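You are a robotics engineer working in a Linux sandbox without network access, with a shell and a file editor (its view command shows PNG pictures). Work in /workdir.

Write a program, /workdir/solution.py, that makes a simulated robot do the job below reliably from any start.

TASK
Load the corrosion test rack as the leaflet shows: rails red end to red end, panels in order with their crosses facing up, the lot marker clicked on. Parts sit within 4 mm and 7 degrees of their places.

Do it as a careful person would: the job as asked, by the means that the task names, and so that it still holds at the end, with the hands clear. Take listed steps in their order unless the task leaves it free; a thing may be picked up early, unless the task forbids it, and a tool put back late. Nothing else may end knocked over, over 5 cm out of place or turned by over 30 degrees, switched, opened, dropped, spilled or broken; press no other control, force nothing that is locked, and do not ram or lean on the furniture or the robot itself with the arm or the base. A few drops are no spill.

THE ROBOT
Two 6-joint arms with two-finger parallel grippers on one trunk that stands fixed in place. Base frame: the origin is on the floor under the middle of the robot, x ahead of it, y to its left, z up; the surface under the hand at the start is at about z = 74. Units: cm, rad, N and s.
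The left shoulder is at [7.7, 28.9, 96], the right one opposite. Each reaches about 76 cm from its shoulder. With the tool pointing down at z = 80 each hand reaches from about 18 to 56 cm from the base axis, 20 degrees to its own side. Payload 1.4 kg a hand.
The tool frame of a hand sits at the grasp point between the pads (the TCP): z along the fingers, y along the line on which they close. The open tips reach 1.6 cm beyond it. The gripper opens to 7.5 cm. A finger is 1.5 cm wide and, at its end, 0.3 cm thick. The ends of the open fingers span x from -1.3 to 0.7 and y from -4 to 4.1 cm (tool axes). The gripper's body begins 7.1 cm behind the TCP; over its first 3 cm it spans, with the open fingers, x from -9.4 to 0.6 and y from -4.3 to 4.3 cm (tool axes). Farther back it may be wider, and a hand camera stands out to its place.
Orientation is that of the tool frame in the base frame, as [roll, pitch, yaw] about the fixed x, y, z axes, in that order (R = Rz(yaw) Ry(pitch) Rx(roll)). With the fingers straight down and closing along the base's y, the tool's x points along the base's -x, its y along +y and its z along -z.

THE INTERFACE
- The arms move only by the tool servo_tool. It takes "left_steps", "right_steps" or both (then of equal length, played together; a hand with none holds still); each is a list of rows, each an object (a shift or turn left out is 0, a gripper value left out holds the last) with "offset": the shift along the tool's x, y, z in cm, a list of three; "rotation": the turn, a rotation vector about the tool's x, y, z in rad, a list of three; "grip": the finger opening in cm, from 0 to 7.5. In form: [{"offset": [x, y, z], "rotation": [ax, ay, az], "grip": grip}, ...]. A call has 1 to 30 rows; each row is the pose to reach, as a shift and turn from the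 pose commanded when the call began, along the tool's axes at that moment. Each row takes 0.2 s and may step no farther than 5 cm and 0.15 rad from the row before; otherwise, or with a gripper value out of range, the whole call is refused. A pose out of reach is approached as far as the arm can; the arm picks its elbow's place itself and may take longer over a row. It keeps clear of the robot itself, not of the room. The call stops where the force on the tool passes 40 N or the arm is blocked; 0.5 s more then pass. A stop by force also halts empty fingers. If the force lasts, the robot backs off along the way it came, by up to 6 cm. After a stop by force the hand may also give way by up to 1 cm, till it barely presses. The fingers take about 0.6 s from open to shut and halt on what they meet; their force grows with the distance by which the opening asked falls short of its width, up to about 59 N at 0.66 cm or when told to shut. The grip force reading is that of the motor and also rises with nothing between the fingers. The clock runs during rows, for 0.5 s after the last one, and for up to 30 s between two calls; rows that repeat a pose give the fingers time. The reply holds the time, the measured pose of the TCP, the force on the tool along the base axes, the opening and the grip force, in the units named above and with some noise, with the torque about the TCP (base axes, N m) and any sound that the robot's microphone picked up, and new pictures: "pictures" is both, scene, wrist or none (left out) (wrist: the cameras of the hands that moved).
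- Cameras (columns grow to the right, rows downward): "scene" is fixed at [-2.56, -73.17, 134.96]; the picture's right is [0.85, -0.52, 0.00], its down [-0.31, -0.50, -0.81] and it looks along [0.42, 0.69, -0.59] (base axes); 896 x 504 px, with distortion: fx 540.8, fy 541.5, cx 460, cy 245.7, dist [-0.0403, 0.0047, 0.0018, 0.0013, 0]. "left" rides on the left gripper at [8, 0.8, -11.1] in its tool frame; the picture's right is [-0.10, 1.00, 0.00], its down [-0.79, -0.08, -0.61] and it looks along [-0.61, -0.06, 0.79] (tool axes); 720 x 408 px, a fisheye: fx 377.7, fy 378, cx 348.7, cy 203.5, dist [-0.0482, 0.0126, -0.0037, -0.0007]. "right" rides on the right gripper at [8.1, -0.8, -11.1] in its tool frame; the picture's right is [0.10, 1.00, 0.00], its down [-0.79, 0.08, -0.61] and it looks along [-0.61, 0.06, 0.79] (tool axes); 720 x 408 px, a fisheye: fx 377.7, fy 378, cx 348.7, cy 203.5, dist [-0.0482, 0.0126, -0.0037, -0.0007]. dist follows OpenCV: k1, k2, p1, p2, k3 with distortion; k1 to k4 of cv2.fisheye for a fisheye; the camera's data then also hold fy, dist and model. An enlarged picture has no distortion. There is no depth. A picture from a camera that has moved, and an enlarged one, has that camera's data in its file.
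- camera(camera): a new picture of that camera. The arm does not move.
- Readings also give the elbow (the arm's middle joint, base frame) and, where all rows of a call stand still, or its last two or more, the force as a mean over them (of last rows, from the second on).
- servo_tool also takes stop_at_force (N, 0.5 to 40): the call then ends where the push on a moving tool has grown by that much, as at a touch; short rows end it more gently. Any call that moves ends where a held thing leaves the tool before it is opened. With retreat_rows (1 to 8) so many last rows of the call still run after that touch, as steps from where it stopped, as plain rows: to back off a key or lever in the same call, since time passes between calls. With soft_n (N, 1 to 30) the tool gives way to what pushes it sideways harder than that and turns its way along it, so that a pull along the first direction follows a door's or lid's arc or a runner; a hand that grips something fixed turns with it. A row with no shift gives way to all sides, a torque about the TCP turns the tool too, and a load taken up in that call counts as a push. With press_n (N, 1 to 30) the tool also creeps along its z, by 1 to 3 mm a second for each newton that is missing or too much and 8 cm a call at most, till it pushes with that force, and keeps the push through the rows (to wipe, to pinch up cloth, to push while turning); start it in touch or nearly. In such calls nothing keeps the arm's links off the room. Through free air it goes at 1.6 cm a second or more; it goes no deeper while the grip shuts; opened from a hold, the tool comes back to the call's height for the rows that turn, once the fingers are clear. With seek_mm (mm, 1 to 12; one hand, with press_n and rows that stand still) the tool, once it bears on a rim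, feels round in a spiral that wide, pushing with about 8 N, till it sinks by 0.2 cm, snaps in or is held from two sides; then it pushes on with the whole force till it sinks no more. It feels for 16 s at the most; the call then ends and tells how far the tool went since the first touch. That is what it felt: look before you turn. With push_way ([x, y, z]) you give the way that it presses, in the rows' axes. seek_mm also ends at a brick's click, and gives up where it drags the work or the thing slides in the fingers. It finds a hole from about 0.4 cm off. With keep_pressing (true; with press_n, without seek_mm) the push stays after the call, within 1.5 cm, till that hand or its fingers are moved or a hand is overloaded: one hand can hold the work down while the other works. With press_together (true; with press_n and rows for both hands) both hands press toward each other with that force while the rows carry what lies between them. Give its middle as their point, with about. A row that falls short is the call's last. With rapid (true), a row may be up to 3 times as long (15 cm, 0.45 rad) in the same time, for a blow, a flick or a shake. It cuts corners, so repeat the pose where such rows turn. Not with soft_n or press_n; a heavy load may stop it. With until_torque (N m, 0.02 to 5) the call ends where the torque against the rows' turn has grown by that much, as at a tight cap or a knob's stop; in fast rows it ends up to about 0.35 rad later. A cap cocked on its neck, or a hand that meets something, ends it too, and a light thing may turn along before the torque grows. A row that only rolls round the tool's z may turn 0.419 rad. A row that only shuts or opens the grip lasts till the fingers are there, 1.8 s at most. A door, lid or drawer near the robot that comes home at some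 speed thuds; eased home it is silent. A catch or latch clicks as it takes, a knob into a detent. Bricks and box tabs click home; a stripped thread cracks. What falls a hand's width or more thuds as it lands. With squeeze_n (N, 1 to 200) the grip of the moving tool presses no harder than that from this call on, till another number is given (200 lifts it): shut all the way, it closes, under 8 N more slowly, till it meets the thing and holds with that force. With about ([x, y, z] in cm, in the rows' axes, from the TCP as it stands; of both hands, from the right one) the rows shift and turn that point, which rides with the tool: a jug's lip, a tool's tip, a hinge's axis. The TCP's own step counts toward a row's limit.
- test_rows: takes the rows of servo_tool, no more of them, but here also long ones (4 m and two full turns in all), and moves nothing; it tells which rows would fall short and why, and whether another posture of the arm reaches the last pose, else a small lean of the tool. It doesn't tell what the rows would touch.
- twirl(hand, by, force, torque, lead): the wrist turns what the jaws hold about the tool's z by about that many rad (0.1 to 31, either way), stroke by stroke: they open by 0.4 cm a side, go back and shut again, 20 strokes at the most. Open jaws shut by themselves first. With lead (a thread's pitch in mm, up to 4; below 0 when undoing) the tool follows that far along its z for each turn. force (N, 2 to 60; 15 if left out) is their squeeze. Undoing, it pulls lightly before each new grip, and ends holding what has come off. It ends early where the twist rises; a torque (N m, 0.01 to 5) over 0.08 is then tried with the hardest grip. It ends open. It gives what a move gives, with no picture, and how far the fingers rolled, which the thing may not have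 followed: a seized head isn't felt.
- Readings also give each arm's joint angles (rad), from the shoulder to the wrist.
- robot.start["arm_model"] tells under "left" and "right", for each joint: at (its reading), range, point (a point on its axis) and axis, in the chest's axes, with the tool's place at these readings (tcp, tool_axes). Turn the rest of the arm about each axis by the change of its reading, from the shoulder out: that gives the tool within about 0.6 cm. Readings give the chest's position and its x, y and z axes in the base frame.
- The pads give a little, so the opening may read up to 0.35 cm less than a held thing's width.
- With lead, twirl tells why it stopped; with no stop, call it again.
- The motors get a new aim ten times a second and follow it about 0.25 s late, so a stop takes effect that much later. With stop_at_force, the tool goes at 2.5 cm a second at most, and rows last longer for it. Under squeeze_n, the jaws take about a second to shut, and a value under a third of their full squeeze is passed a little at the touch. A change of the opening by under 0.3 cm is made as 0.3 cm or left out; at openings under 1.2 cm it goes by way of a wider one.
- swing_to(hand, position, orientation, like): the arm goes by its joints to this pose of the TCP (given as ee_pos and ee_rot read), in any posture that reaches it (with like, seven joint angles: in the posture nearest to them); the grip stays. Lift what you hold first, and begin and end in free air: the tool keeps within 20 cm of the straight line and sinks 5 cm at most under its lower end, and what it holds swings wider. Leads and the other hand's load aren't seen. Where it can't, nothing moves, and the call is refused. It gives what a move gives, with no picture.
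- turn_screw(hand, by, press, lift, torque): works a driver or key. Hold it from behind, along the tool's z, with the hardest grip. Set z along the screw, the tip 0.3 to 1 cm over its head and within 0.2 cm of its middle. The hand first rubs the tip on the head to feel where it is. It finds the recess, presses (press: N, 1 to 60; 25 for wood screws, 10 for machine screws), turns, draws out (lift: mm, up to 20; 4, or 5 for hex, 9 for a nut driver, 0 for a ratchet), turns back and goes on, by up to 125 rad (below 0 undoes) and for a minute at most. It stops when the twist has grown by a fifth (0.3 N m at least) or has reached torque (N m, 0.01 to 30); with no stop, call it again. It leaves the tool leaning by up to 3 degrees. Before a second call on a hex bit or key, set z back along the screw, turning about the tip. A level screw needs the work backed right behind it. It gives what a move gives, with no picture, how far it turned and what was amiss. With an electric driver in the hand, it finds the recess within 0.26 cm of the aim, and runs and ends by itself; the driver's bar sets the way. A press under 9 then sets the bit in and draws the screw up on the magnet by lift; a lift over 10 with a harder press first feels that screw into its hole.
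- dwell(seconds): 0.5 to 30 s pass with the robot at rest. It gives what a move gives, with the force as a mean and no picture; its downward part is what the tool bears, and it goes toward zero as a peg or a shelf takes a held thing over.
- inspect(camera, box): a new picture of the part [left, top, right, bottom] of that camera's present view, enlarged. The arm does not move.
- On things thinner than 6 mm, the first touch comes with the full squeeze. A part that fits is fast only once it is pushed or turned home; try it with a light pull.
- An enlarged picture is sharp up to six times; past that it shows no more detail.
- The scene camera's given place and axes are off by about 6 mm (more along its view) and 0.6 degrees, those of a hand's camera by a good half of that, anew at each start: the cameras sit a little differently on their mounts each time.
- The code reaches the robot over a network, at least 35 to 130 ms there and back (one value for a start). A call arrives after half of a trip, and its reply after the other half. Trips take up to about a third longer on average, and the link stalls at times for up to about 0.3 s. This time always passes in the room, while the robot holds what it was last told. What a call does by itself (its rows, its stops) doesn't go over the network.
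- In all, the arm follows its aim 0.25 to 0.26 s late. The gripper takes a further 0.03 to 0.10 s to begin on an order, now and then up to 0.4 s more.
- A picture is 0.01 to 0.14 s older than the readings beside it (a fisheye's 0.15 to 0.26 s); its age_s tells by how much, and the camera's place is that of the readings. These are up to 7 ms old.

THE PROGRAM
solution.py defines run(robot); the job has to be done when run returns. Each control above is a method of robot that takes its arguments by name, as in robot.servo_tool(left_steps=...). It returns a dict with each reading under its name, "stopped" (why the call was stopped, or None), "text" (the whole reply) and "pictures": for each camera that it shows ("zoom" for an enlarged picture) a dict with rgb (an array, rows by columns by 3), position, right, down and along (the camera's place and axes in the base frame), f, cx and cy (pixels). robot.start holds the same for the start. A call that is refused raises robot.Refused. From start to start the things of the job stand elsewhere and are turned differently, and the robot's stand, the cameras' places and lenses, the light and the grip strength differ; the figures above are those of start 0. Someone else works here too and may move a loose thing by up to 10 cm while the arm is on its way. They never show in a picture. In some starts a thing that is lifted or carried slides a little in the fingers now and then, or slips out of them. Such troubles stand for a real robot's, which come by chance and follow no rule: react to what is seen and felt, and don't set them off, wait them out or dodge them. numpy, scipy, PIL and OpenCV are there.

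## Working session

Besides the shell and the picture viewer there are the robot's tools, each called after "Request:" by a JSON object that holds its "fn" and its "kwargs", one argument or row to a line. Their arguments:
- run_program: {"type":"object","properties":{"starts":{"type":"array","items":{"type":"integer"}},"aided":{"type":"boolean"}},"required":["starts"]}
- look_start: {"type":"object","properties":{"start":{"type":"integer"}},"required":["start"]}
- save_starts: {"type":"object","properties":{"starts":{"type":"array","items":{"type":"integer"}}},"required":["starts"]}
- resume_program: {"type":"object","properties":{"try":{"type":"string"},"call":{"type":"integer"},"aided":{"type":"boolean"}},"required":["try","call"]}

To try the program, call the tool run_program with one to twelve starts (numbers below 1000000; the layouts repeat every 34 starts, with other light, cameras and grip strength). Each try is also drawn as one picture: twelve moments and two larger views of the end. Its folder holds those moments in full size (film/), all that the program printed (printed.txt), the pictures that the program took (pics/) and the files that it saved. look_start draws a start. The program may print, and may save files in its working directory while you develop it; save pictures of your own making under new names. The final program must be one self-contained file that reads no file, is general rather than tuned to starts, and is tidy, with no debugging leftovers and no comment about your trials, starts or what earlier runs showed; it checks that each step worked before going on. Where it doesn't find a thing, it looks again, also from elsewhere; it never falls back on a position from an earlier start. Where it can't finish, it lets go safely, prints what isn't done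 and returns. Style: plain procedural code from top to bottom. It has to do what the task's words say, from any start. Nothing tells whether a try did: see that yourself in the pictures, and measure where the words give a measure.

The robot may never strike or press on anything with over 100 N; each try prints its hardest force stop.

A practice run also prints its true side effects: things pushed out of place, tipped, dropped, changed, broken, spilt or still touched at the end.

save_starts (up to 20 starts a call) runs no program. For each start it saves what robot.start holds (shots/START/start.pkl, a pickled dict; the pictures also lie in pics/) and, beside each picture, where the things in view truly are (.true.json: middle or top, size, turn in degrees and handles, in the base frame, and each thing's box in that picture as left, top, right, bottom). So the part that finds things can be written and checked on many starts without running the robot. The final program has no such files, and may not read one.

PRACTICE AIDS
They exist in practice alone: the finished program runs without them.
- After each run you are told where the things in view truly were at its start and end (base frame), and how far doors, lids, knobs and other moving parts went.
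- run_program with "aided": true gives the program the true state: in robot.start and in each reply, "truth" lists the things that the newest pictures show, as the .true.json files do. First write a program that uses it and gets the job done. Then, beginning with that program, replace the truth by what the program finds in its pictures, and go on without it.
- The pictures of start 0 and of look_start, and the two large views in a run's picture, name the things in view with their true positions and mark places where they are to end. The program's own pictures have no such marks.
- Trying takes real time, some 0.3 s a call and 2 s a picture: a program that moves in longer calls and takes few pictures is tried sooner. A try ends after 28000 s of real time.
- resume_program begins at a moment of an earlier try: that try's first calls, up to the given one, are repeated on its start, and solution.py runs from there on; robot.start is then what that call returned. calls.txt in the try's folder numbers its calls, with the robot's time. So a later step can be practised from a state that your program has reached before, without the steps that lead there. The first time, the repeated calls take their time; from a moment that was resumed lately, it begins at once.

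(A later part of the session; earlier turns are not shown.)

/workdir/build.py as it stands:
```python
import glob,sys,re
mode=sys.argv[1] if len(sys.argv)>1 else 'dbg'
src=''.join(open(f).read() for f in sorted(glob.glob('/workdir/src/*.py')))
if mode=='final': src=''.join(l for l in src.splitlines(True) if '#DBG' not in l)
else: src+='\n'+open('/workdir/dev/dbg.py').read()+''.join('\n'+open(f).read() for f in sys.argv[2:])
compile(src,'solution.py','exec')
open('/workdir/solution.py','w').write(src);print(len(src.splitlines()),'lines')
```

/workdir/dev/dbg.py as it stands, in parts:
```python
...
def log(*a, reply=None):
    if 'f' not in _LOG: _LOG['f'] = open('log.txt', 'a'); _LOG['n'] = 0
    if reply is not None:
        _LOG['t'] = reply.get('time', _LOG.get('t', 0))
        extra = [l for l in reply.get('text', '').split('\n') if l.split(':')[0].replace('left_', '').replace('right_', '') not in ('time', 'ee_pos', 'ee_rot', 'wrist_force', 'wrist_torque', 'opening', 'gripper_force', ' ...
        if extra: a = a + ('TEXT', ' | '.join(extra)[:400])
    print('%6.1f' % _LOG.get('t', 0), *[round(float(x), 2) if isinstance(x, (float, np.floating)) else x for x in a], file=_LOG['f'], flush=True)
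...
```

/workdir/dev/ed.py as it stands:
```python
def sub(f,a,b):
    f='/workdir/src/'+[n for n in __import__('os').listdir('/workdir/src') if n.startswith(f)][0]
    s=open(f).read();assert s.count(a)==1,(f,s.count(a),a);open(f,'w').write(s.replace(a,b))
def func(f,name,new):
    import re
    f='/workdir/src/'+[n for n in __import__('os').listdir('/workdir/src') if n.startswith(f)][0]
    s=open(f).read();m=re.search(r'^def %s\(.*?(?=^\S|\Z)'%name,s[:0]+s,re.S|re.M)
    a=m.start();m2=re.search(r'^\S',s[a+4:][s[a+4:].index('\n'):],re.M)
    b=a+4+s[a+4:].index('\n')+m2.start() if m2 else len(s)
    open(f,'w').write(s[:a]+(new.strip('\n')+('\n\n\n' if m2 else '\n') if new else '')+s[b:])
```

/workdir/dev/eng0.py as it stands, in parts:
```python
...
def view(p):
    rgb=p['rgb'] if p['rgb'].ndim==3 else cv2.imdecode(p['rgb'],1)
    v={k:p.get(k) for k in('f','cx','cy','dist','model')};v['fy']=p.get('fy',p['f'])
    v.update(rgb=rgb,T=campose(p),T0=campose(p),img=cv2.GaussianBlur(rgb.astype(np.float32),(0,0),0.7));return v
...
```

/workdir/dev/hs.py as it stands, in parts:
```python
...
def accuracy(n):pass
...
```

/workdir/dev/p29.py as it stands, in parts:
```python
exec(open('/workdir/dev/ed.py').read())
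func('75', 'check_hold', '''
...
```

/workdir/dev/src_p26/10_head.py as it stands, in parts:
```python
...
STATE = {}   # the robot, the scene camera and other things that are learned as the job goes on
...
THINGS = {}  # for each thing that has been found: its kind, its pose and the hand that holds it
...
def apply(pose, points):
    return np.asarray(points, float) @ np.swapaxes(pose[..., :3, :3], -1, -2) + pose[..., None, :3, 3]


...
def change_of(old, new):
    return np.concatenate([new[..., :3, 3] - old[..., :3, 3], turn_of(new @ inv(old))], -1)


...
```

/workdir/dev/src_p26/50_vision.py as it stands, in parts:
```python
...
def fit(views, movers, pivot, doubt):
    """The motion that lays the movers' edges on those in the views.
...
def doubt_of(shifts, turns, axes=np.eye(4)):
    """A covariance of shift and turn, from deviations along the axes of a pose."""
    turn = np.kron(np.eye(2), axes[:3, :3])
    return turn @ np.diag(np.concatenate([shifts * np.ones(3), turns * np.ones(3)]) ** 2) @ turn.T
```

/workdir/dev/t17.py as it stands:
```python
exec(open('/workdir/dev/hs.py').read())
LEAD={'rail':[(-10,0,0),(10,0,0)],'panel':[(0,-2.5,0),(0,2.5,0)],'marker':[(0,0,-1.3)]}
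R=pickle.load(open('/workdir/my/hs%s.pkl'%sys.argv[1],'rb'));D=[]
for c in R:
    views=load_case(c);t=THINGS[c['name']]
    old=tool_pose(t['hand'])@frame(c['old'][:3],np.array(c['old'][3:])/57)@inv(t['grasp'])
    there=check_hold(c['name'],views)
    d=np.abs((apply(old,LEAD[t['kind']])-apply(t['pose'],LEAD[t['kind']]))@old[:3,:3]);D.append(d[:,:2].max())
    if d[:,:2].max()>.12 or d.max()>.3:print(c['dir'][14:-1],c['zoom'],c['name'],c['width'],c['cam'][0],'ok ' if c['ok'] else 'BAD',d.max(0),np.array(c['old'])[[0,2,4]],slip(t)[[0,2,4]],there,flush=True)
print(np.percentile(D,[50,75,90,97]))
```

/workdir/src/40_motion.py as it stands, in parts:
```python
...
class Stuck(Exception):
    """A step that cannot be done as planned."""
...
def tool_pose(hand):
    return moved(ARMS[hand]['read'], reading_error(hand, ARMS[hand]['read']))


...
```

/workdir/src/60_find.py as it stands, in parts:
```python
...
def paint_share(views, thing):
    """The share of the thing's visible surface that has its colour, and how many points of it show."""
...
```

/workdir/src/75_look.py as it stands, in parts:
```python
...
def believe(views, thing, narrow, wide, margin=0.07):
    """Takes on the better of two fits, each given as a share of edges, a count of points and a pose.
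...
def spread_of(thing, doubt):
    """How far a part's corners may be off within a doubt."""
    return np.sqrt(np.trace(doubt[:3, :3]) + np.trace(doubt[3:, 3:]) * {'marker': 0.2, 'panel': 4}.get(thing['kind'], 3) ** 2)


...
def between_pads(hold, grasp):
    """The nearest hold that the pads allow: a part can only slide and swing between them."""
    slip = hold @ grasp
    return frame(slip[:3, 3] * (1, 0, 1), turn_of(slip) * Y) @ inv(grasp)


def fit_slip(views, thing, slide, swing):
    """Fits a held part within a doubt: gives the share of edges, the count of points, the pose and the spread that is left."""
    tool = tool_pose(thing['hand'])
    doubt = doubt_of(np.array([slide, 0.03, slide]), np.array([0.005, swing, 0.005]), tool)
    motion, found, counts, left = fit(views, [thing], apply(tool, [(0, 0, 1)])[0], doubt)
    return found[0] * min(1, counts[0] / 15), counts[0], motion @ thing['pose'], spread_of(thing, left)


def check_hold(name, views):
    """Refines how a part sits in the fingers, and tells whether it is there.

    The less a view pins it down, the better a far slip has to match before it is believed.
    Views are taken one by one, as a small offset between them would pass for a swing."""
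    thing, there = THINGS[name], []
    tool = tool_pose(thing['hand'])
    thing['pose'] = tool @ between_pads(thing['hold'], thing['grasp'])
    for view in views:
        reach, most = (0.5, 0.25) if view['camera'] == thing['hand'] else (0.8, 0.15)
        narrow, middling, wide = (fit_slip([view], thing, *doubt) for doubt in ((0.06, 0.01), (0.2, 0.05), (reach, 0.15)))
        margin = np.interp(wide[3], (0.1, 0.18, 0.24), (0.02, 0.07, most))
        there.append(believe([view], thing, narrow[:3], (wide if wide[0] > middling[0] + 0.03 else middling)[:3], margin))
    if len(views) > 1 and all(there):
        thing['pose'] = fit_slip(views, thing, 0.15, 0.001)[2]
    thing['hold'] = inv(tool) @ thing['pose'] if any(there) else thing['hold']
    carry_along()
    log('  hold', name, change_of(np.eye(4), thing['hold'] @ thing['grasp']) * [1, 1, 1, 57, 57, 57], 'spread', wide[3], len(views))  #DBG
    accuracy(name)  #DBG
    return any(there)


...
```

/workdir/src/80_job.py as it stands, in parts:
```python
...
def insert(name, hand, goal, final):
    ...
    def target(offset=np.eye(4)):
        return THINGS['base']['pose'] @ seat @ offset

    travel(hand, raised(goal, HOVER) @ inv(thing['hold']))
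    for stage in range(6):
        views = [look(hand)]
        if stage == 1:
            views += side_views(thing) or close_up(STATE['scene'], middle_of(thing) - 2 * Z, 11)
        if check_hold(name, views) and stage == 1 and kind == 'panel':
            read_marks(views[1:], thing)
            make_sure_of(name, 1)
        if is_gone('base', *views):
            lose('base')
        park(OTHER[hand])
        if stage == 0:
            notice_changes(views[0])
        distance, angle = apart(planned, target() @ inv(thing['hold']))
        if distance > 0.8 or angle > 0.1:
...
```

View /workdir/my/m.png

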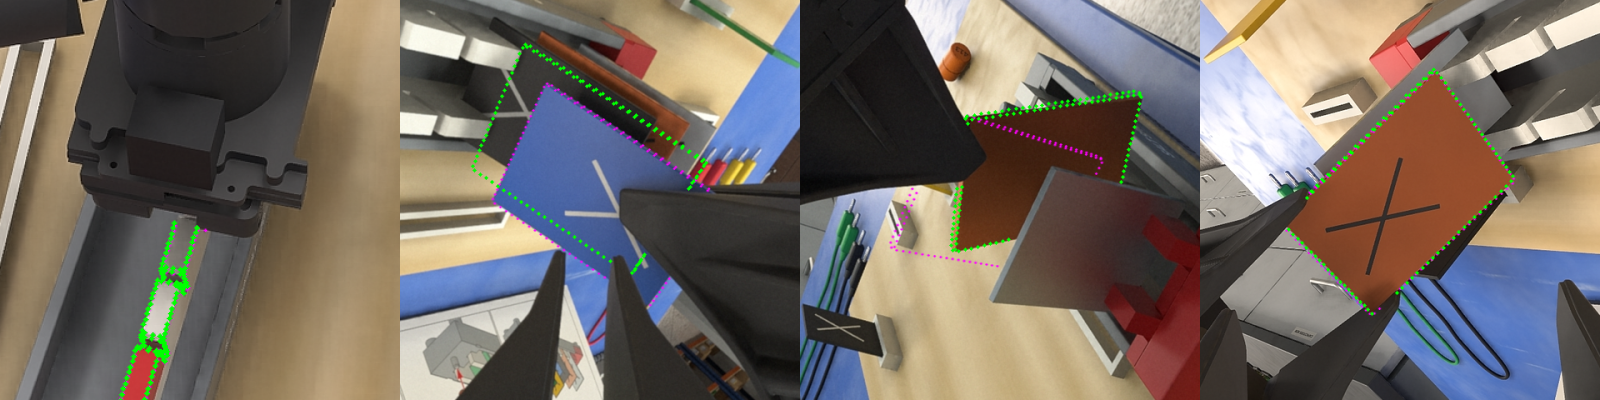

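```bash
cd /workdir && cat > dev/p30.py <<'EOF'
exec(open('/workdir/dev/ed.py').read())
func('75', 'fit_slip', '''
def fit_slip(views, thing, slide, swing):
    """Fits a held part within a doubt: gives the share of edges, the count of points, the pose and the spread that is left."""
    tool = tool_pose(thing['hand'])
    doubt = doubt_of(np.array([slide, 0.03, slide]), np.array([0.005, swing, 0.005]), tool)
    motion, found, counts, left = fit(views, [thing], apply(tool, [(0, 0, 1)])[0], doubt)
    return found[0] * min(1, counts[0] / 15), counts[0], motion @ thing['pose'], spread_of(thing, left)


def follow_slip(view, thing):
    """Fits a held part as having stayed put or as having slipped, and tells whether it is there.

    The less the view pins it down, the better a far slip has to match before it is believed."""
    own = view['camera'] == thing['hand']
    doubts = [(0.06, 0.01), (0.2, 0.05), (0.5, 0.15)] + ([] if own else [(0.9, 0.06), (0.9, 0.3)])
    fits = [fit_slip([view], thing, *doubt) for doubt in doubts]
    colours = [paint_share([view], dict(thing, pose=pose))[0] for _, _, pose, _ in fits]
    best = max(range(1, len(fits)), key=lambda k: fits[k][0] - 0.03 * (k > 1) - (colours[k] < colours[0] - 0.25))
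    margin = np.interp(fits[2][3], (0.1, 0.18, 0.24), (0.02, 0.07, 0.25 if own else 0.1))
    return believe([view], thing, fits[0][:3], fits[best][:3], margin)
''')
func('75', 'check_hold', '''
def check_hold(name, views):
    """Refines how a part sits in the fingers, and tells whether it is there, by the last view that shows enough of it.

    The views are taken one by one, as a small offset between them would pass for a swing."""
    thing = THINGS[name]
    tool = tool_pose(thing['hand'])
    thing['pose'] = tool @ between_pads(thing['hold'], thing['grasp'])
    there = [verdict for verdict in (follow_slip(view, thing) for view in views) if verdict is not None]
    if len(there) > 1 and all(there):
        thing['pose'] = fit_slip(views, thing, 0.15, 0.001)[2]
    thing['hold'] = inv(tool) @ thing['pose']
    log('  hold', name, change_of(np.eye(4), thing['hold'] @ thing['grasp']) * [1, 1, 1, 57, 57, 57], 'there', there, len(views))  #DBG
    accuracy(name)  #DBG
    return there[-1] if there else None
''')
sub('80', '''        if check_hold(name, views) and stage == 1 and kind == 'panel':
''', '''        there = check_hold(name, views)
        if stage == 1 and there is False and STATE['setbacks'] < 3:
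            raise Stuck('cannot make out how the %s sits in the fingers' % name)
        if stage == 1 and there and kind == 'panel':
''')
EOF
python3 dev/p30.py; sed -i 's/if d\[:,:2\].max()>.12 or d.max()>.3/if d[:,:2].max()>.12 or d.max()>.3 or there is False/' dev/t17.py
export OMP_NUM_THREADS=1; (python3 dev/t17.py 0 > my/a.txt 2>&1 &) ; python3 dev/t17.py 1 > my/b.txt 2>&1; sleep 15; sort my/a.txt my/b.txt | tr -s ' '
```

```text
020_start40 53 copper 0.3 s BAD [0.03 0.14 0.2 ] [ 0.05 0.14 -0.31] [ 0.17 0.28 -0.96] True
023_start66 132 green 5.0 l ok [0.16 0.01 0.12] [ 0.11 -0.21 -0.31] [ 0.21 -0.36 -0.1 ] True
023_start81 104 yellow 0.3 l BAD [0.01 0.12 0.9 ] [ 0.1 0.01 -3.54] [ 0.28 0.84 -4.61] True
023_start81 110 yellow 0.3 l ok [0.01 0.01 0.33] [ 0.26 0.52 -5.25] [ 0.31 0.84 -5.07] True
030_start123 63 copper 5.0 r ok [0.13 0. 0.03] [-0.16 -0.07 0.23] [-0.27 0. 2.07] True
030_start71 78 black 5.0 l ok [0.13 0.05 0.06] [ 0.01 -0.05 0.33] [ 0.25 -0.12 -0.59] True
030_start86 211 marker 1.8 l BAD [0.19 0.14 0.15] [ 0. -0.05 0.21] [-0.08 0.23 0.84] True
031_start9 175 blue 0.3 r BAD [0.02 0.71 1.26] [0.01 0.08 0.26] [-1.24 -0.65 0.3 ] True
032_start2 123 black 0.3 l BAD [0.01 0.13 0.1 ] [ 0.3 -1.09 -1.84] [ 0.32 -1.14 -3.06] True
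032_start8 177 black 5.0 r ok [0.18 0.04 0.18] [-0.31 0.18 2.37] [ 0.11 -0. 0.38] True
033_start41 99 green 5.0 l ok [0.2 0.02 0.01] [ 0.05 -0.28 0.07] [ 0.05 -0.28 -1.47] True
037_start105 70 black 5.0 l BAD [0.27 0. 0.02] [-0.4 0.3 5.94] [ 0.09 0.02 -0.84] True
037_start105 93 black 5.0 l BAD [0.16 0. 0.03] [-0.37 0.28 5.34] [ 0.17 -0.03 -1.01] True
037_start95 53 copper 5.0 l ok [0.22 0.03 0.08] [ 0.35 0.62 -3.34] [ 0.43 0.52 -6.04] True
037_start97 96 yellow 0.3 l ok [0.02 0.12 0.04] [0.04 0.05 0.18] [-0.04 0.1 -0.08] False
039_start45 60 copper 0.3 l BAD [0.01 0. 1.59] [-0. 0.01 0.28] [0.82 1.37 0.17] True
039_start45 70 copper 0.3 l BAD [0. 0.02 0.01] [-0. -0.01 0.4 ] [ 0.01 -0.02 0.46] False
039_start45 80 copper 0.3 l BAD [0. 2.34 3.1 ] [ 0.7 0.88 21.66] [-0.01 -0.02 0.44] False
[0.01 0.02 0.02 0.07]
[0.01 0.02 0.03 0.11]
```

```bash
cd /workdir && python3 build.py dbg && wc -l solution.py src/*.py && python3 -c "import ast;ast.parse(open('solution.py').read())" && ls runs | tail -12
```

```text
2407 lines
  2407 solution.py
    91 src/10_head.py
   120 src/20_shapes.py
   162 src/30_arm.py
   257 src/40_motion.py
   236 src/50_vision.py
   421 src/60_find.py
   367 src/70_plan.py
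   294 src/75_look.py
   410 src/80_job.py
  4765 total
037_start91
037_start95
037_start97
037_start98
039_start105
039_start136
039_start141
039_start147
039_start154
039_start165
039_start35
039_start45
```

Request:
{"fn": "run_program", "kwargs": {
  "starts": [105,45,35,136,204,205,207,210]
}}

```text
start 105: the program ran to its end; ended at 816 s after 535 calls; force stops 0; side effects: none; picture: runs/040_start105/film.png
truly, at the start (base frame, cm): panel rack base middle [36.5, -7.1, 77.4], turned 89.0 degrees; slotted rail middle [41.9, -15.0, 76.7], turned -89.0 degrees; slotted rail middle [60.9, -14.7, 76.7], turned 91.0 degrees; zinc plated test panel middle [52.8, -41.8, 78.9], turned -179.0 degrees; copper plated test panel middle [59.2, 4.3, 78.9], turned 1.0 degrees; black oxide test panel middle [59.7, -33.7, 78.9], turned -179.0 degrees; blue painted test panel middle [52.1, 12.2, 78.9], turned -179.0 degrees; yellow painted test panel middle [45.7, -33.9, 78.9], turned 1.0 degrees; green painted test panel middle [45.2, 4.1, 78.9], turned -179.0 degrees; lot marker middle [44.0, -39.5, 76.1], turned -134.0 degrees; red banana plug middle [60.2, 24.5, 74.6], turned -90.0 degrees; red banana plug middle [60.2, 28.5, 74.6], turned -90.0 degrees; yellow banana plug middle [60.2, 33.0, 74.6], turned -90.0 degrees; black banana plug middle [60.2, -52.5, 74.6], turned -90.0 degrees; corrosion test kit board middle [49.4, -14.9, 75.3], turned -89.0 degrees; black banana plug middle [60.2, -56.5, 74.6], turned -90.0 degrees
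truly, at the end (base frame, cm): panel rack base middle [36.3, -7.0, 77.4], turned 89.0 degrees; slotted rail middle [34.8, -7.0, 78.2], turned 89.0 degrees; slotted rail middle [37.8, -7.0, 78.2], turned 89.0 degrees; zinc plated test panel middle [36.2, -15.2, 81.5], turned 89.0 degrees; copper plated test panel middle [36.3, -12.3, 81.5], turned 89.0 degrees; black oxide test panel middle [36.3, -9.4, 81.5], turned 89.0 degrees; blue painted test panel middle [36.5, -6.5, 81.5], turned 89.0 degrees; yellow painted test panel middle [36.5, -3.6, 81.5], turned 89.0 degrees; green painted test panel middle [36.6, -0.7, 81.5], turned 89.0 degrees; lot marker middle [36.5, 4.4, 79.9], turned -153.0 degrees

start 45: the program ran to its end; ended at 869 s after 578 calls; force stops 0; side effects: none; picture: runs/040_start45/film.png
truly, at the start (base frame, cm): panel rack base middle [28.5, -12.3, 77.4], turned -100.0 degrees; slotted rail middle [35.7, -19.3, 76.7], turned -91.0 degrees; slotted rail middle [54.7, -19.5, 76.7], turned 89.0 degrees; zinc plated test panel middle [45.9, -46.4, 78.9], turned 179.0 degrees; copper plated test panel middle [53.4, -0.5, 78.9], turned -1.0 degrees; black oxide test panel middle [52.9, -38.5, 78.9], turned 179.0 degrees; blue painted test panel middle [46.5, 7.6, 78.9], turned 179.0 degrees; yellow painted test panel middle [38.9, -38.3, 78.9], turned -1.0 degrees; green painted test panel middle [39.4, -0.4, 78.9], turned 179.0 degrees; lot marker middle [32.7, -48.7, 76.1], turned -155.0 degrees; corrosion test kit board middle [43.2, -19.4, 75.3], turned -91.0 degrees; yellow banana plug middle [55.2, 32.0, 74.6], turned -90.0 degrees; yellow banana plug middle [55.2, 28.0, 74.6], turned -90.0 degrees;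 red banana plug middle [55.2, 23.5, 74.6], turned -90.0 degrees; red banana plug middle [55.2, 19.5, 74.6], turned -90.0 degrees; leaflet middle [74.0, -27.2, 87.3], turned -82.0 degrees
truly, at the end (base frame, cm): panel rack base middle [30.4, -14.1, 77.4], turned -91.0 degrees; slotted rail middle [28.8, -14.1, 78.2], turned -91.0 degrees; slotted rail middle [31.8, -14.2, 78.2], turned -91.0 degrees; zinc plated test panel middle [30.4, -5.9, 81.5], turned -91.0 degrees; copper plated test panel middle [30.4, -8.8, 81.5], turned -91.0 degrees; black oxide test panel middle [30.5, -11.7, 81.5], turned -91.0 degrees; blue painted test panel middle [30.4, -14.6, 81.5], turned -91.0 degrees; yellow painted test panel middle [30.3, -17.5, 81.5], turned -91.0 degrees; green painted test panel middle [30.4, -20.4, 81.5], turned -91.0 degrees; lot marker middle [30.1, -25.5, 79.9], turned -104.0 degrees
setback zinc the zinc is not where it was
setback yellow the yellow is not where it was

start 35: the program ran to its end; ended at 781 s after 493 calls; force stops 0; side effects: none; picture: runs/040_start35/film.png
truly, at the start (base frame, cm): panel rack base middle [47.4, -9.0, 77.4], turned -91.0 degrees; slotted rail middle [37.9, -8.9, 76.7], turned -91.0 degrees; slotted rail middle [56.9, -9.1, 76.7], turned 89.0 degrees; zinc plated test panel middle [48.1, -36.0, 78.9], turned 179.0 degrees; copper plated test panel middle [55.6, 9.9, 78.9], turned -1.0 degrees; black oxide test panel middle [55.2, -28.1, 78.9], turned 179.0 degrees; blue painted test panel middle [48.7, 18.0, 78.9], turned 179.0 degrees; yellow painted test panel middle [41.2, -27.9, 78.9], turned -1.0 degrees; green painted test panel middle [41.6, 10.1, 78.9], turned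 179.0 degrees; lot marker middle [43.9, -34.7, 76.1], turned 103.0 degrees; red banana plug middle [55.2, 29.5, 74.6], turned -90.0 degrees; red banana plug middle [55.2, 33.5, 74.6], turned -90.0 degrees; yellow banana plug middle [55.2, 38.0, 74.6], turned -90.0 degrees; yellow banana plug middle [55.2, 42.0, 74.6], turned -90.0 degrees; corrosion test kit board middle [45.4, -9.0, 75.3], turned -91.0 degrees; black banana plug middle [55.2, -47.5, 74.6], turned -90.0 degrees
truly, at the end (base frame, cm): panel rack base middle [47.3, -9.1, 77.4], turned -91.0 degrees; slotted rail middle [48.8, -9.1, 78.2], turned -91.0 degrees; slotted rail middle [45.8, -9.1, 78.2], turned -91.0 degrees; zinc plated test panel middle [47.5, -0.9, 81.5], turned -91.0 degrees; copper plated test panel middle [47.5, -3.8, 81.5], turned -91.0 degrees; black oxide test panel middle [47.3, -6.7, 81.5], turned -91.0 degrees; blue painted test panel middle [47.4, -9.6, 81.5], turned -91.0 degrees; yellow painted test panel middle [47.4, -12.5, 81.5], turned -91.0 degrees; green painted test panel middle [47.3, -15.4, 81.5], turned -91.0 degrees; lot marker middle [47.2, -20.5, 79.9], turned -11.0 degrees; yellow banana plug middle [55.2, 42.0, 74.6], turned -90.0 degrees
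setback marker the marker is not where it was

start 136: the program ran to its end; ended at 811 s after 524 calls; force stops 0; side effects: none; picture: runs/040_start136/film.png
truly, at the start (base frame, cm): panel rack base middle [41.8, -13.0, 77.4], turned -90.0 degrees; slotted rail middle [28.3, -15.3, 76.7], turned -78.0 degrees; slotted rail middle [58.6, -8.6, 74.4], turned 82.0 degrees; zinc plated test panel middle [42.6, -40.0, 78.9], turned 180.0 degrees; copper plated test panel middle [50.0, 5.9, 78.9], turned 0.0 degrees; black oxide test panel middle [49.7, -32.1, 78.9], turned 180.0 degrees; blue painted test panel middle [43.0, 14.0, 78.9], turned 180.0 degrees; yellow painted test panel middle [35.7, -32.0, 78.9], turned 0.0 degrees; green painted test panel middle [36.0, 6.0, 78.9], turned 180.0 degrees; lot marker middle [27.3, -44.2, 76.1], turned -47.0 degrees; corrosion test kit board middle [39.8, -13.0, 75.3], turned -90.0 degrees; red banana plug middle [50.2, 24.5, 74.6], turned -90.0 degrees; red banana plug middle [50.2, 28.5, 74.6], turned -90.0 degrees; yellow banana plug middle [50.2, 33.0, 74.6], turned -90.0 degrees; yellow banana plug middle [50.2, 37.0, 74.6], turned -90.0 degrees; leaflet middle [72.1, -8.9, 87.3], turned -99.0 degrees
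truly, at the end (base frame, cm): panel rack base middle [41.8, -13.2, 77.4], turned -90.0 degrees; slotted rail middle [43.3, -13.3, 78.2], turned -90.0 degrees; slotted rail middle [40.3, -13.2, 78.2], turned -90.0 degrees; zinc plated test panel middle [42.0, -5.0, 81.5], turned -90.0 degrees; copper plated test panel middle [41.8, -7.9, 81.5], turned -90.0 degrees; black oxide test panel middle [41.9, -10.8, 81.5], turned -90.0 degrees; blue painted test panel middle [41.9, -13.7, 81.5], turned -90.0 degrees; yellow painted test panel middle [41.8, -16.6, 81.5], turned -90.0 degrees; green painted test panel middle [41.9, -19.5, 81.5], turned -90.0 degrees; lot marker middle [41.8, -24.6, 79.9], turned -108.0 degrees; yellow banana plug middle [50.2, 37.0, 74.6], turned -90.0 degrees

start 204: the program ran to its end; ended at 192 s after 121 calls; force stops 0; side effects: none; picture: runs/040_start204/film.png
truly, at the start (base frame, cm): panel rack base middle [41.8, -13.0, 77.4], turned -90.0 degrees; slotted rail middle [28.3, -15.3, 76.7], turned -78.0 degrees; slotted rail middle [58.6, -8.6, 74.4], turned 82.0 degrees; zinc plated test panel middle [42.6, -40.0, 78.9], turned 180.0 degrees; copper plated test panel middle [50.0, 5.9, 78.9], turned 0.0 degrees; black oxide test panel middle [49.7, -32.1, 78.9], turned 180.0 degrees; blue painted test panel middle [43.0, 14.0, 78.9], turned 180.0 degrees; yellow painted test panel middle [35.7, -32.0, 78.9], turned 0.0 degrees; green painted test panel middle [36.0, 6.0, 78.9], turned 180.0 degrees; lot marker middle [27.3, -44.2, 76.1], turned -47.0 degrees; corrosion test kit board middle [39.8, -13.0, 75.3], turned -90.0 degrees; red banana plug middle [50.2, 24.5, 74.6], turned -90.0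 degrees; red banana plug middle [50.2, 28.5, 74.6], turned -90.0 degrees; yellow banana plug middle [50.2, 33.0, 74.6], turned -90.0 degrees; yellow banana plug middle [50.2, 37.0, 74.6], turned -90.0 degrees; leaflet middle [72.1, -8.9, 87.3], turned -99.0 degrees
truly, at the end (base frame, cm): panel rack base middle [54.1, -13.4, 77.4], turned -99.0 degrees; slotted rail middle [46.3, -8.8, 76.7], turned -104.0 degrees; zinc plated test panel middle [42.6, -40.0, 78.9], turned 180.0 degrees; copper plated test panel middle [50.0, 5.9, 78.9], turned 0.0 degrees; black oxide test panel middle [49.7, -32.1, 78.9], turned 180.0 degrees; blue painted test panel middle [43.1, 14.0, 78.9], turned 180.0 degrees; yellow painted test panel middle [35.7, -32.0, 78.9], turned 0.0 degrees; green painted test panel middle [36.0, 6.0, 78.9], turned 180.0 degrees; lot marker middle [27.4, -44.2, 76.1], turned -47.0 degrees; yellow banana plug middle [50.2, 37.0, 74.6], turned -90.0 degrees; yellow banana plug middle [50.2, 33.0, 74.6], turned -90.0 degrees
setback first rail the first rail or the base has shifted
setback first rail the first rail or the base has shifted
setback first rail the first rail or the base has shifted
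setback first rail the first rail or the base has shifted
setback first rail the first rail or the base has shifted
setback first rail the first rail or the base has shifted
setback first rail the first rail or the base has shifted
setback first rail the first rail did not go in
Stopped: the first rail did not go in. Not done: first rail, second rail, zinc, copper, black, blue, yellow, green, marker.

start 205: the program ran to its end; ended at 767 s after 505 calls; force stops 0; side effects: none; picture: runs/040_start205/film.png
truly, at the start (base frame, cm): panel rack base middle [47.4, -9.0, 77.4], turned -91.0 degrees; slotted rail middle [37.9, -8.9, 76.7], turned -91.0 degrees; slotted rail middle [56.9, -9.1, 76.7], turned 89.0 degrees; zinc plated test panel middle [48.1, -36.0, 78.9], turned 179.0 degrees; copper plated test panel middle [55.6, 9.9, 78.9], turned -1.0 degrees; black oxide test panel middle [55.2, -28.1, 78.9], turned 179.0 degrees; blue painted test panel middle [48.7, 18.0, 78.9], turned 179.0 degrees; yellow painted test panel middle [41.2, -27.9, 78.9], turned -1.0 degrees; green painted test panel middle [41.6, 10.1, 78.9], turned 179.0 degrees; lot marker middle [43.9, -34.7, 76.1], turned 103.0 degrees; corrosion test kit board middle [45.4, -9.0, 75.3], turned -91.0 degrees
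truly, at the end (base frame, cm): panel rack base middle [47.4, -9.2, 77.4], turned -91.0 degrees; slotted rail middle [48.9, -9.2, 78.2], turned -91.0 degrees; slotted rail middle [45.9, -9.2, 78.2], turned -91.0 degrees; zinc plated test panel middle [47.5, -1.0, 81.5], turned -91.0 degrees; copper plated test panel middle [47.5, -3.9, 81.5], turned -91.0 degrees; black oxide test panel middle [47.3, -6.8, 81.5], turned -91.0 degrees; blue painted test panel middle [47.4, -9.7, 81.5], turned -91.0 degrees; yellow painted test panel middle [47.4, -12.6, 81.5], turned -91.0 degrees; green painted test panel middle [47.5, -15.5, 81.5], turned -91.0 degrees; lot marker middle [47.2, -20.6, 79.9], turned -80.0 degrees; green banana plug middle [55.2, -56.0, 74.6], turned -90.0 degrees; green banana plug middle [55.2, -60.0, 74.6], turned -90.0 degrees; black banana plug middle [55.2, -51.5, 74.6], turned -90.0 degrees; black banana plug middle [55.2, -47.5, 74.6], turned -90.0 degrees; yellow banana plug middle [55.2, 42.0, 74.6], turned -90.0 degrees
setback zinc the zinc or the base has shifted

start 207: the program ran to its end; ended at 815 s after 545 calls; force stops 0; side effects: none; picture: runs/040_start207/film.png
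truly, at the start (base frame, cm): panel rack base middle [36.5, -7.1, 77.4], turned 89.0 degrees; slotted rail middle [41.9, -15.0, 76.7], turned -89.0 degrees; slotted rail middle [60.9, -14.7, 76.7], turned 91.0 degrees; zinc plated test panel middle [52.8, -41.8, 78.9], turned -179.0 degrees; copper plated test panel middle [59.2, 4.3, 78.9], turned 1.0 degrees; black oxide test panel middle [59.7, -33.7, 78.9], turned -179.0 degrees; blue painted test panel middle [52.1, 12.2, 78.9], turned -179.0 degrees; yellow painted test panel middle [45.7, -33.9, 78.9], turned 1.0 degrees; green painted test panel middle [45.2, 4.1, 78.9], turned -179.0 degrees; lot marker middle [44.0, -39.5, 76.1], turned -134.0 degrees; corrosion test kit board middle [49.4, -14.9, 75.3], turned -89.0 degrees; red banana plug middle [60.2, 24.5, 74.6], turned -90.0 degrees; red banana plug middle [60.2, 28.5, 74.6], turned -90.0 degrees; yellow banana plug middle [60.2, 33.0, 74.6], turned -90.0 degrees; yellow banana plug middle [60.2, 37.0, 74.6], turned -90.0 degrees
truly, at the end (base frame, cm): panel rack base middle [36.6, -7.0, 77.4], turned 88.0 degrees; slotted rail middle [38.1, -7.0, 78.2], turned 88.0 degrees; slotted rail middle [35.1, -7.0, 78.2], turned 88.0 degrees; zinc plated test panel middle [36.5, -15.2, 81.5], turned 88.0 degrees; copper plated test panel middle [36.6, -12.3, 81.5], turned 88.0 degrees; black oxide test panel middle [36.6, -9.4, 81.5], turned 88.0 degrees; blue painted test panel middle [36.7, -6.5, 81.5], turned 88.0 degrees; yellow painted test panel middle [36.6, -3.6, 81.5], turned 88.0 degrees; green painted test panel middle [36.8, -0.7, 81.5], turned 88.0 degrees; lot marker middle [36.9, 4.4, 79.9], turned -163.0 degrees
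setback copper the copper is not where it was

start 210: the program ran to its end; ended at 709 s after 473 calls; force stops 0; side effects: none; picture: runs/040_start210/film.png
truly, at the start (base frame, cm): panel rack base middle [46.6, -13.3, 77.4], turned -91.0 degrees; slotted rail middle [37.1, -13.2, 76.7], turned -91.0 degrees; slotted rail middle [56.1, -13.4, 76.7], turned 89.0 degrees; zinc plated test panel middle [47.3, -40.3, 78.9], turned 179.0 degrees; copper plated test panel middle [54.9, 5.6, 78.9], turned -1.0 degrees; black oxide test panel middle [54.4, -32.4, 78.9], turned 179.0 degrees; blue painted test panel middle [48.0, 13.7, 78.9], turned 179.0 degrees; yellow painted test panel middle [40.4, -32.2, 78.9], turned -1.0 degrees; green painted test panel middle [40.9, 5.8, 78.9], turned 179.0 degrees; lot marker middle [26.0, -22.9, 74.9], turned -149.0 degrees; red banana plug middle [55.2, 24.5, 74.6], turned -90.0 degrees; red banana plug middle [55.2, 28.5, 74.6], turned -90.0 degrees; corrosion test kit board middle [44.6, -13.2, 75.3], turned -91.0 degrees; black banana plug middle [55.2, -52.5, 74.6], turned -90.0 degrees; black banana plug middle [55.2, -56.5, 74.6], turned -90.0 degrees; yellow banana plug middle [55.2, 33.0, 74.6], turned -90.0 degrees
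truly, at the end (base frame, cm): panel rack base middle [46.7, -13.4, 77.4], turned -91.0 degrees; slotted rail middle [48.2, -13.5, 78.2], turned -91.0 degrees; slotted rail middle [45.2, -13.4, 78.2], turned -91.0 degrees; zinc plated test panel middle [46.8, -5.2, 81.5], turned -91.0 degrees; copper plated test panel middle [46.8, -8.1, 81.5], turned -91.0 degrees; black oxide test panel middle [46.8, -11.0, 81.5], turned -91.0 degrees; blue painted test panel middle [46.8, -13.9, 81.5], turned -91.0 degrees; yellow painted test panel middle [46.7, -16.8, 81.5], turned -91.0 degrees; green painted test panel middle [46.7, -19.7, 81.5], turned -91.0 degrees; lot marker middle [46.5, -24.8, 79.9], turned -21.0 degrees; black banana plug middle [55.2, -56.5, 74.6], turned -90.0 degrees; black banana plug middle [55.2, -52.5, 74.6], turned -90.0 degrees; green banana plug middle [55.2, -61.0, 74.6], turned -90.0 degrees; green banana plug middle [55.2, -65.0, 74.6], turned -90.0 degrees
```

```bash
cd /workdir && cut -c1-230 runs/040_start204/log.txt | head -120
```

```text
   1.6 grip left 2.5 None op 2.48 F [1.2 0.  0.9] 0.0
   1.6 mount left 2.5 [0.78] [  7.98   0.69 -11.16]
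   3.4 grip left 7.5 None op 7.5 F [-0.5  0.7 -0.4] 0.1
   3.4 mount left 7.5 [0.78] [  7.97   0.68 -11.12]
   5.3 grip right 2.5 None op 2.5 F [-0.5  0.5 -0.7] 0.0
   5.3 mount right 2.5 [0.76] [  7.99  -0.72 -11.2 ]
   7.0 grip right 7.5 None op 7.5 F [-0.3 -1.3  0.3] 0.1
   7.0 mount right 7.5 [0.73] [  7.99  -0.72 -11.19]
   7.0 board [0.69, 0.43] [ 38.99 -12.82  75.19] [-0.  0. -0.]
   7.0 register 0.78 [ 0.    0.    0.33  0.06 -0.07  0.13]
   7.0  locate scene 0.69 
   7.0 tint scene [-0.   -0.01  0.  ] 473
   7.0  locate left 0.72 [-0.93  0.04  0.07  1.69 -2.63 -0.22]
   7.0 tint left [-0.05  0.04  0.  ] 1243
   7.0  locate right 0.69 [-0.81 -0.73 -0.05 -2.37  2.52 -2.48]
   7.0 tint right [-0.04  0.04  0.  ] 1329
   7.0 leaflet 0.72 [23.4   6.16 -1.17] [ 0.    0.   -0.16]
  15.9   servo left 16 F [-0.7 -1.8 -1.6] op 7.5 lag [ 0.04  0.11  0.13  0.18  0.06 -0.11]
  21.7   servo right 25 F [ 0.8  1.1 -0.6] op 7.5 lag [ 0.01  0.01 -0.    0.06 -0.16 -0.17]
  21.7  locate scene 0.69 
  21.7  snap 1 look scene cpu 5.95 wall -0.0
  21.7  zoom scene 0.66 [-0.05  0.07  0.03]
  21.7  snap 2 zoom scene cpu 6.18 wall 1.69
  21.7  zoom scene 0.71 [-0.08  0.13  0.02]
  21.7  snap 3 zoom scene cpu 6.39 wall 3.68
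  21.7  zoom scene 0.66 [-0.07  0.09  0.01]
  21.7  snap 4 zoom scene cpu 6.65 wall 5.53
  21.7    holder zinc 0.93 True
  21.7    holder copper 0.9 True
  21.7    holder black 0.65 True
  21.7    holder blue 0.92 True
  21.7    holder yellow 0.94 True
  21.7    holder green 0.96 True
  21.7    guess base [ 40.96 -13.58  77.3 ] [0. 0. 1.] edges 0.87 colours 0.99
  21.7    guess base [ 33.42 -15.21  77.3 ] [0. 0. 1.] edges 0.23 colours 0.55
  21.7    guess base [ 44.9  -14.18  77.29] [0. 0. 1.] edges 0.23 colours 0.56
  21.7    guess first rail [58.17 -8.28 74.4 ] [-0.  1.  0.] edges 0.93 colours 0.94
  21.7    guess first rail [ 27.46 -15.18  77.01] [0. 0. 1.] edges 0.83 colours 0.97
  21.7    guess first rail [57.47 -8.17 74.4 ] [ 0. -1. -0.] edges 0.56 colours 0.74
  21.7    guess second rail [58.17 -8.28 74.4 ] [-0.  1.  0.] edges 0.93 colours 0.94
  21.7    guess second rail [57.47 -8.17 74.4 ] [ 0. -1. -0.] edges 0.56 colours 0.74
  21.7    guess second rail [57.47 -8.18 74.4 ] [ 0. -1. -0.] edges 0.56 colours 0.75
  21.7    guess marker [ 26.64 -44.08  76.06] [-1. -0.  0.] edges 0.68 colours 0.98
  21.7    guess marker [ 26.64 -44.08  76.06] [-1.  0. -0.] edges 0.68 colours 0.97
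  21.7    guess marker [ 26.23 -44.88  76.49] [-0.  0.  1.] edges 0.42 colours 0.82
  21.7    marks zinc [None, None, None, None]
  21.7    marks zinc [None, 0.186, None, 0.003]
  21.7    marks zinc [None, None, None, None]
  21.7    marks zinc [None, 0.517, None, 0.003]
  21.7    marks zinc [None, None, None, None]
  21.7    marks zinc [None, 0.591, None, 0.003]
  21.7    marks copper [None, 0.002, None, 0.003]
  21.7    marks copper [None, None, None, None]
  21.7    marks copper [None, None, None, None]
  21.7    marks copper [None, 0.002, None, 0.007]
  21.7    marks copper [None, 0.004, None, 0.003]
  21.7    marks copper [None, 0.003, None, 0.008]
  21.7    marks black [None, None, None, None]
  21.7    marks black [None, None, None, None]
  21.7    marks black [None, None, None, None]
  21.7    marks black [None, 1.12, None, 0.017]
  21.7    marks black [None, None, None, None]
  21.7    marks black [None, 1.137, None, 0.018]
  21.7    marks blue [None, 0.303, None, 0.008]
  21.7    marks blue [None, 0.188, None, 0.011]
  21.7    marks blue [None, None, None, None]
  21.7    marks blue [None, 0.451, None, 0.01]
  21.7    marks blue [None, 0.46, None, 0.01]
  21.7    marks blue [None, 0.387, None, 0.015]
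  21.7    marks yellow [None, None, None, None]
  21.7    marks yellow [None, 0.002, None, 0.018]
  21.7    marks yellow [None, None, None, None]
  21.7    marks yellow [None, 0.003, None, 0.006]
  21.7    marks yellow [None, 0.003, None, None]
  21.7    marks yellow [None, 0.004, None, 0.006]
  21.7    marks green [None, 0.265, None, 0.008]
  21.7    marks green [None, 0.25, None, 0.02]
  21.7    marks green [None, None, None, None]
  21.7    marks green [None, 0.37, None, 0.006]
  21.7    marks green [None, 0.412, None, 0.007]
  21.7    marks green [None, 0.441, None, 0.008]
  21.7    marks marker [None, None]
  21.7    marks marker [None, None]
  21.7    marks marker [None, None]
  21.7    marks marker [None, None]
  21.7    marks marker [None, None]
  21.7    marks marker [None, None]
  21.7  zoom scene 0.67 [ 0.02  0.14 -0.04]
  21.7  snap 5 zoom scene cpu 38.24 wall 128.7
  21.7   match marker edges 0.67 0.68 95.0 colours 1.0 124 [ 0.01  0.02  0.    0.   -0.    0.37]
  21.7    marks marker [0.154, 0.004]
  21.7 THING board [ 41.23 -12.82  75.6 ] [ 0.    0.   -0.09] False 0.0
  21.7 THING leaflet [70.85 -8.03 81.01] [ 0.1   0.06 -8.95] False 0.0
  21.7 THING zinc [ 41.95 -39.82  78.95] [  0.     0.   179.92] True [ 6.  0. -3.  0.]
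  21.7 THING copper [49.02  6.17 78.95] [ 0.    0.   -0.09] True [ 0. -4.  0. -4.]
  21.7 THING black [ 48.96 -31.83  78.95] [  0.     0.   179.92] True [ 4.   0.  -1.5  0. ]
  21.7 THING blue [42.03 14.18 78.95] [  0.     0.   179.92] True [10.    0.   -4.79  0.  ]
  21.7 THING yellow [ 34.96 -31.81  78.95] [ 0.    0.   -0.09] True [ 0.   -4.    0.   -2.74]
  21.7 THING green [35.02  6.19 78.95] [  0.     0.   179.92] True [10.    0.   -4.68  0.  ]
  21.7 THING base [ 40.96 -13.58  77.3 ] [ -0.    -0.07 -90.19] False 0.0
  21.7 THING first rail [ 27.46 -15.18  77.01] [ -0.01  -0.02 -77.37] False 0.0
  21.7 THING second rail [58.17 -8.28 74.4 ] [72.66 63.71 63.72] False 0.0
  21.7 THING marker [ 26.65 -44.06  76.06] [-33.76  85.33  33.77] True [ 2. -1.]
  21.7 STEP first rail pick right 0.85 0.8 [ 0.    0.   -1.    6.01  0.    2.66]
  54.6 grip right 2.6 None op 2.61 F [-0.2  0.8  0.3] 0.1
  61.2   servo right 28 F [ 0.4 -0.1  0.4] op 2.61 lag [-0.1  -0.12  0.07  0.06 -0.16 -0.61]
  64.3   servo right 12 F [-0.2  0.5  1.9] op 2.61 lag [-0.06 -0.02  0.36  0.25 -0.28 -0.18]
  64.3  locate right 0.74 [ 0.13 -0.32 -0.04 -0.54  2.13  0.13]
  64.3  snap 6 look right cpu 39.17 wall 141.33
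  64.3   match first rail edges 0.76 0.36 254.6 colours 0.77 57 [ 0.01 -0.03  0.   -0.    0.   -0.07]
  66.6   servo right 5 F [ 1.  -0.6  1.4] op 2.61 lag [-0.03 -0.05  0.1   0.28  0.13 -0.11]
  66.6  locate right 0.75 [ 0.08 -0.1  -0.03  0.11  0.05 -0.19]
  66.6  snap 7 look right cpu 39.54 wall 144.93
  66.6   match first rail edges 0.74 0.75 234.0 colours 0.96 54 [ 0.   -0.01  0.    0.    0.   -0.01]
  68.2   servo right 2 F [-3.3 -2.2  1.6] op 2.61 lag [-0.08 -0.08 -0.07  0.08  0.03 -0.12]
  69.5   servo right 3 F [-0.2 -0.8  1.1] op 2.61 lag [-0.06 -0.   -0.06  0.15  0.06 -0.17]
  70.9   servo right 3 F [ 0.2 -0.3  2.3] op 2.61 lag [ 0.02  0.01 -0.04  0.26 -0.02 -0.23]
  72.2   servo right 3 F [ 1.   0.2 -0.9] op 2.61 lag [-0.09 -0.11 -0.09  0.02  0.11 -0.23]
  73.6   servo right 3 F [0.3 0.3 2. ] op 2.61 lag [-0.05 -0.09 -0.07  0.11  0.08 -0.18]
  73.6  locate right 0.76 [ 0.03  0.07 -0.02 -0.03  0.03  0.15]
```

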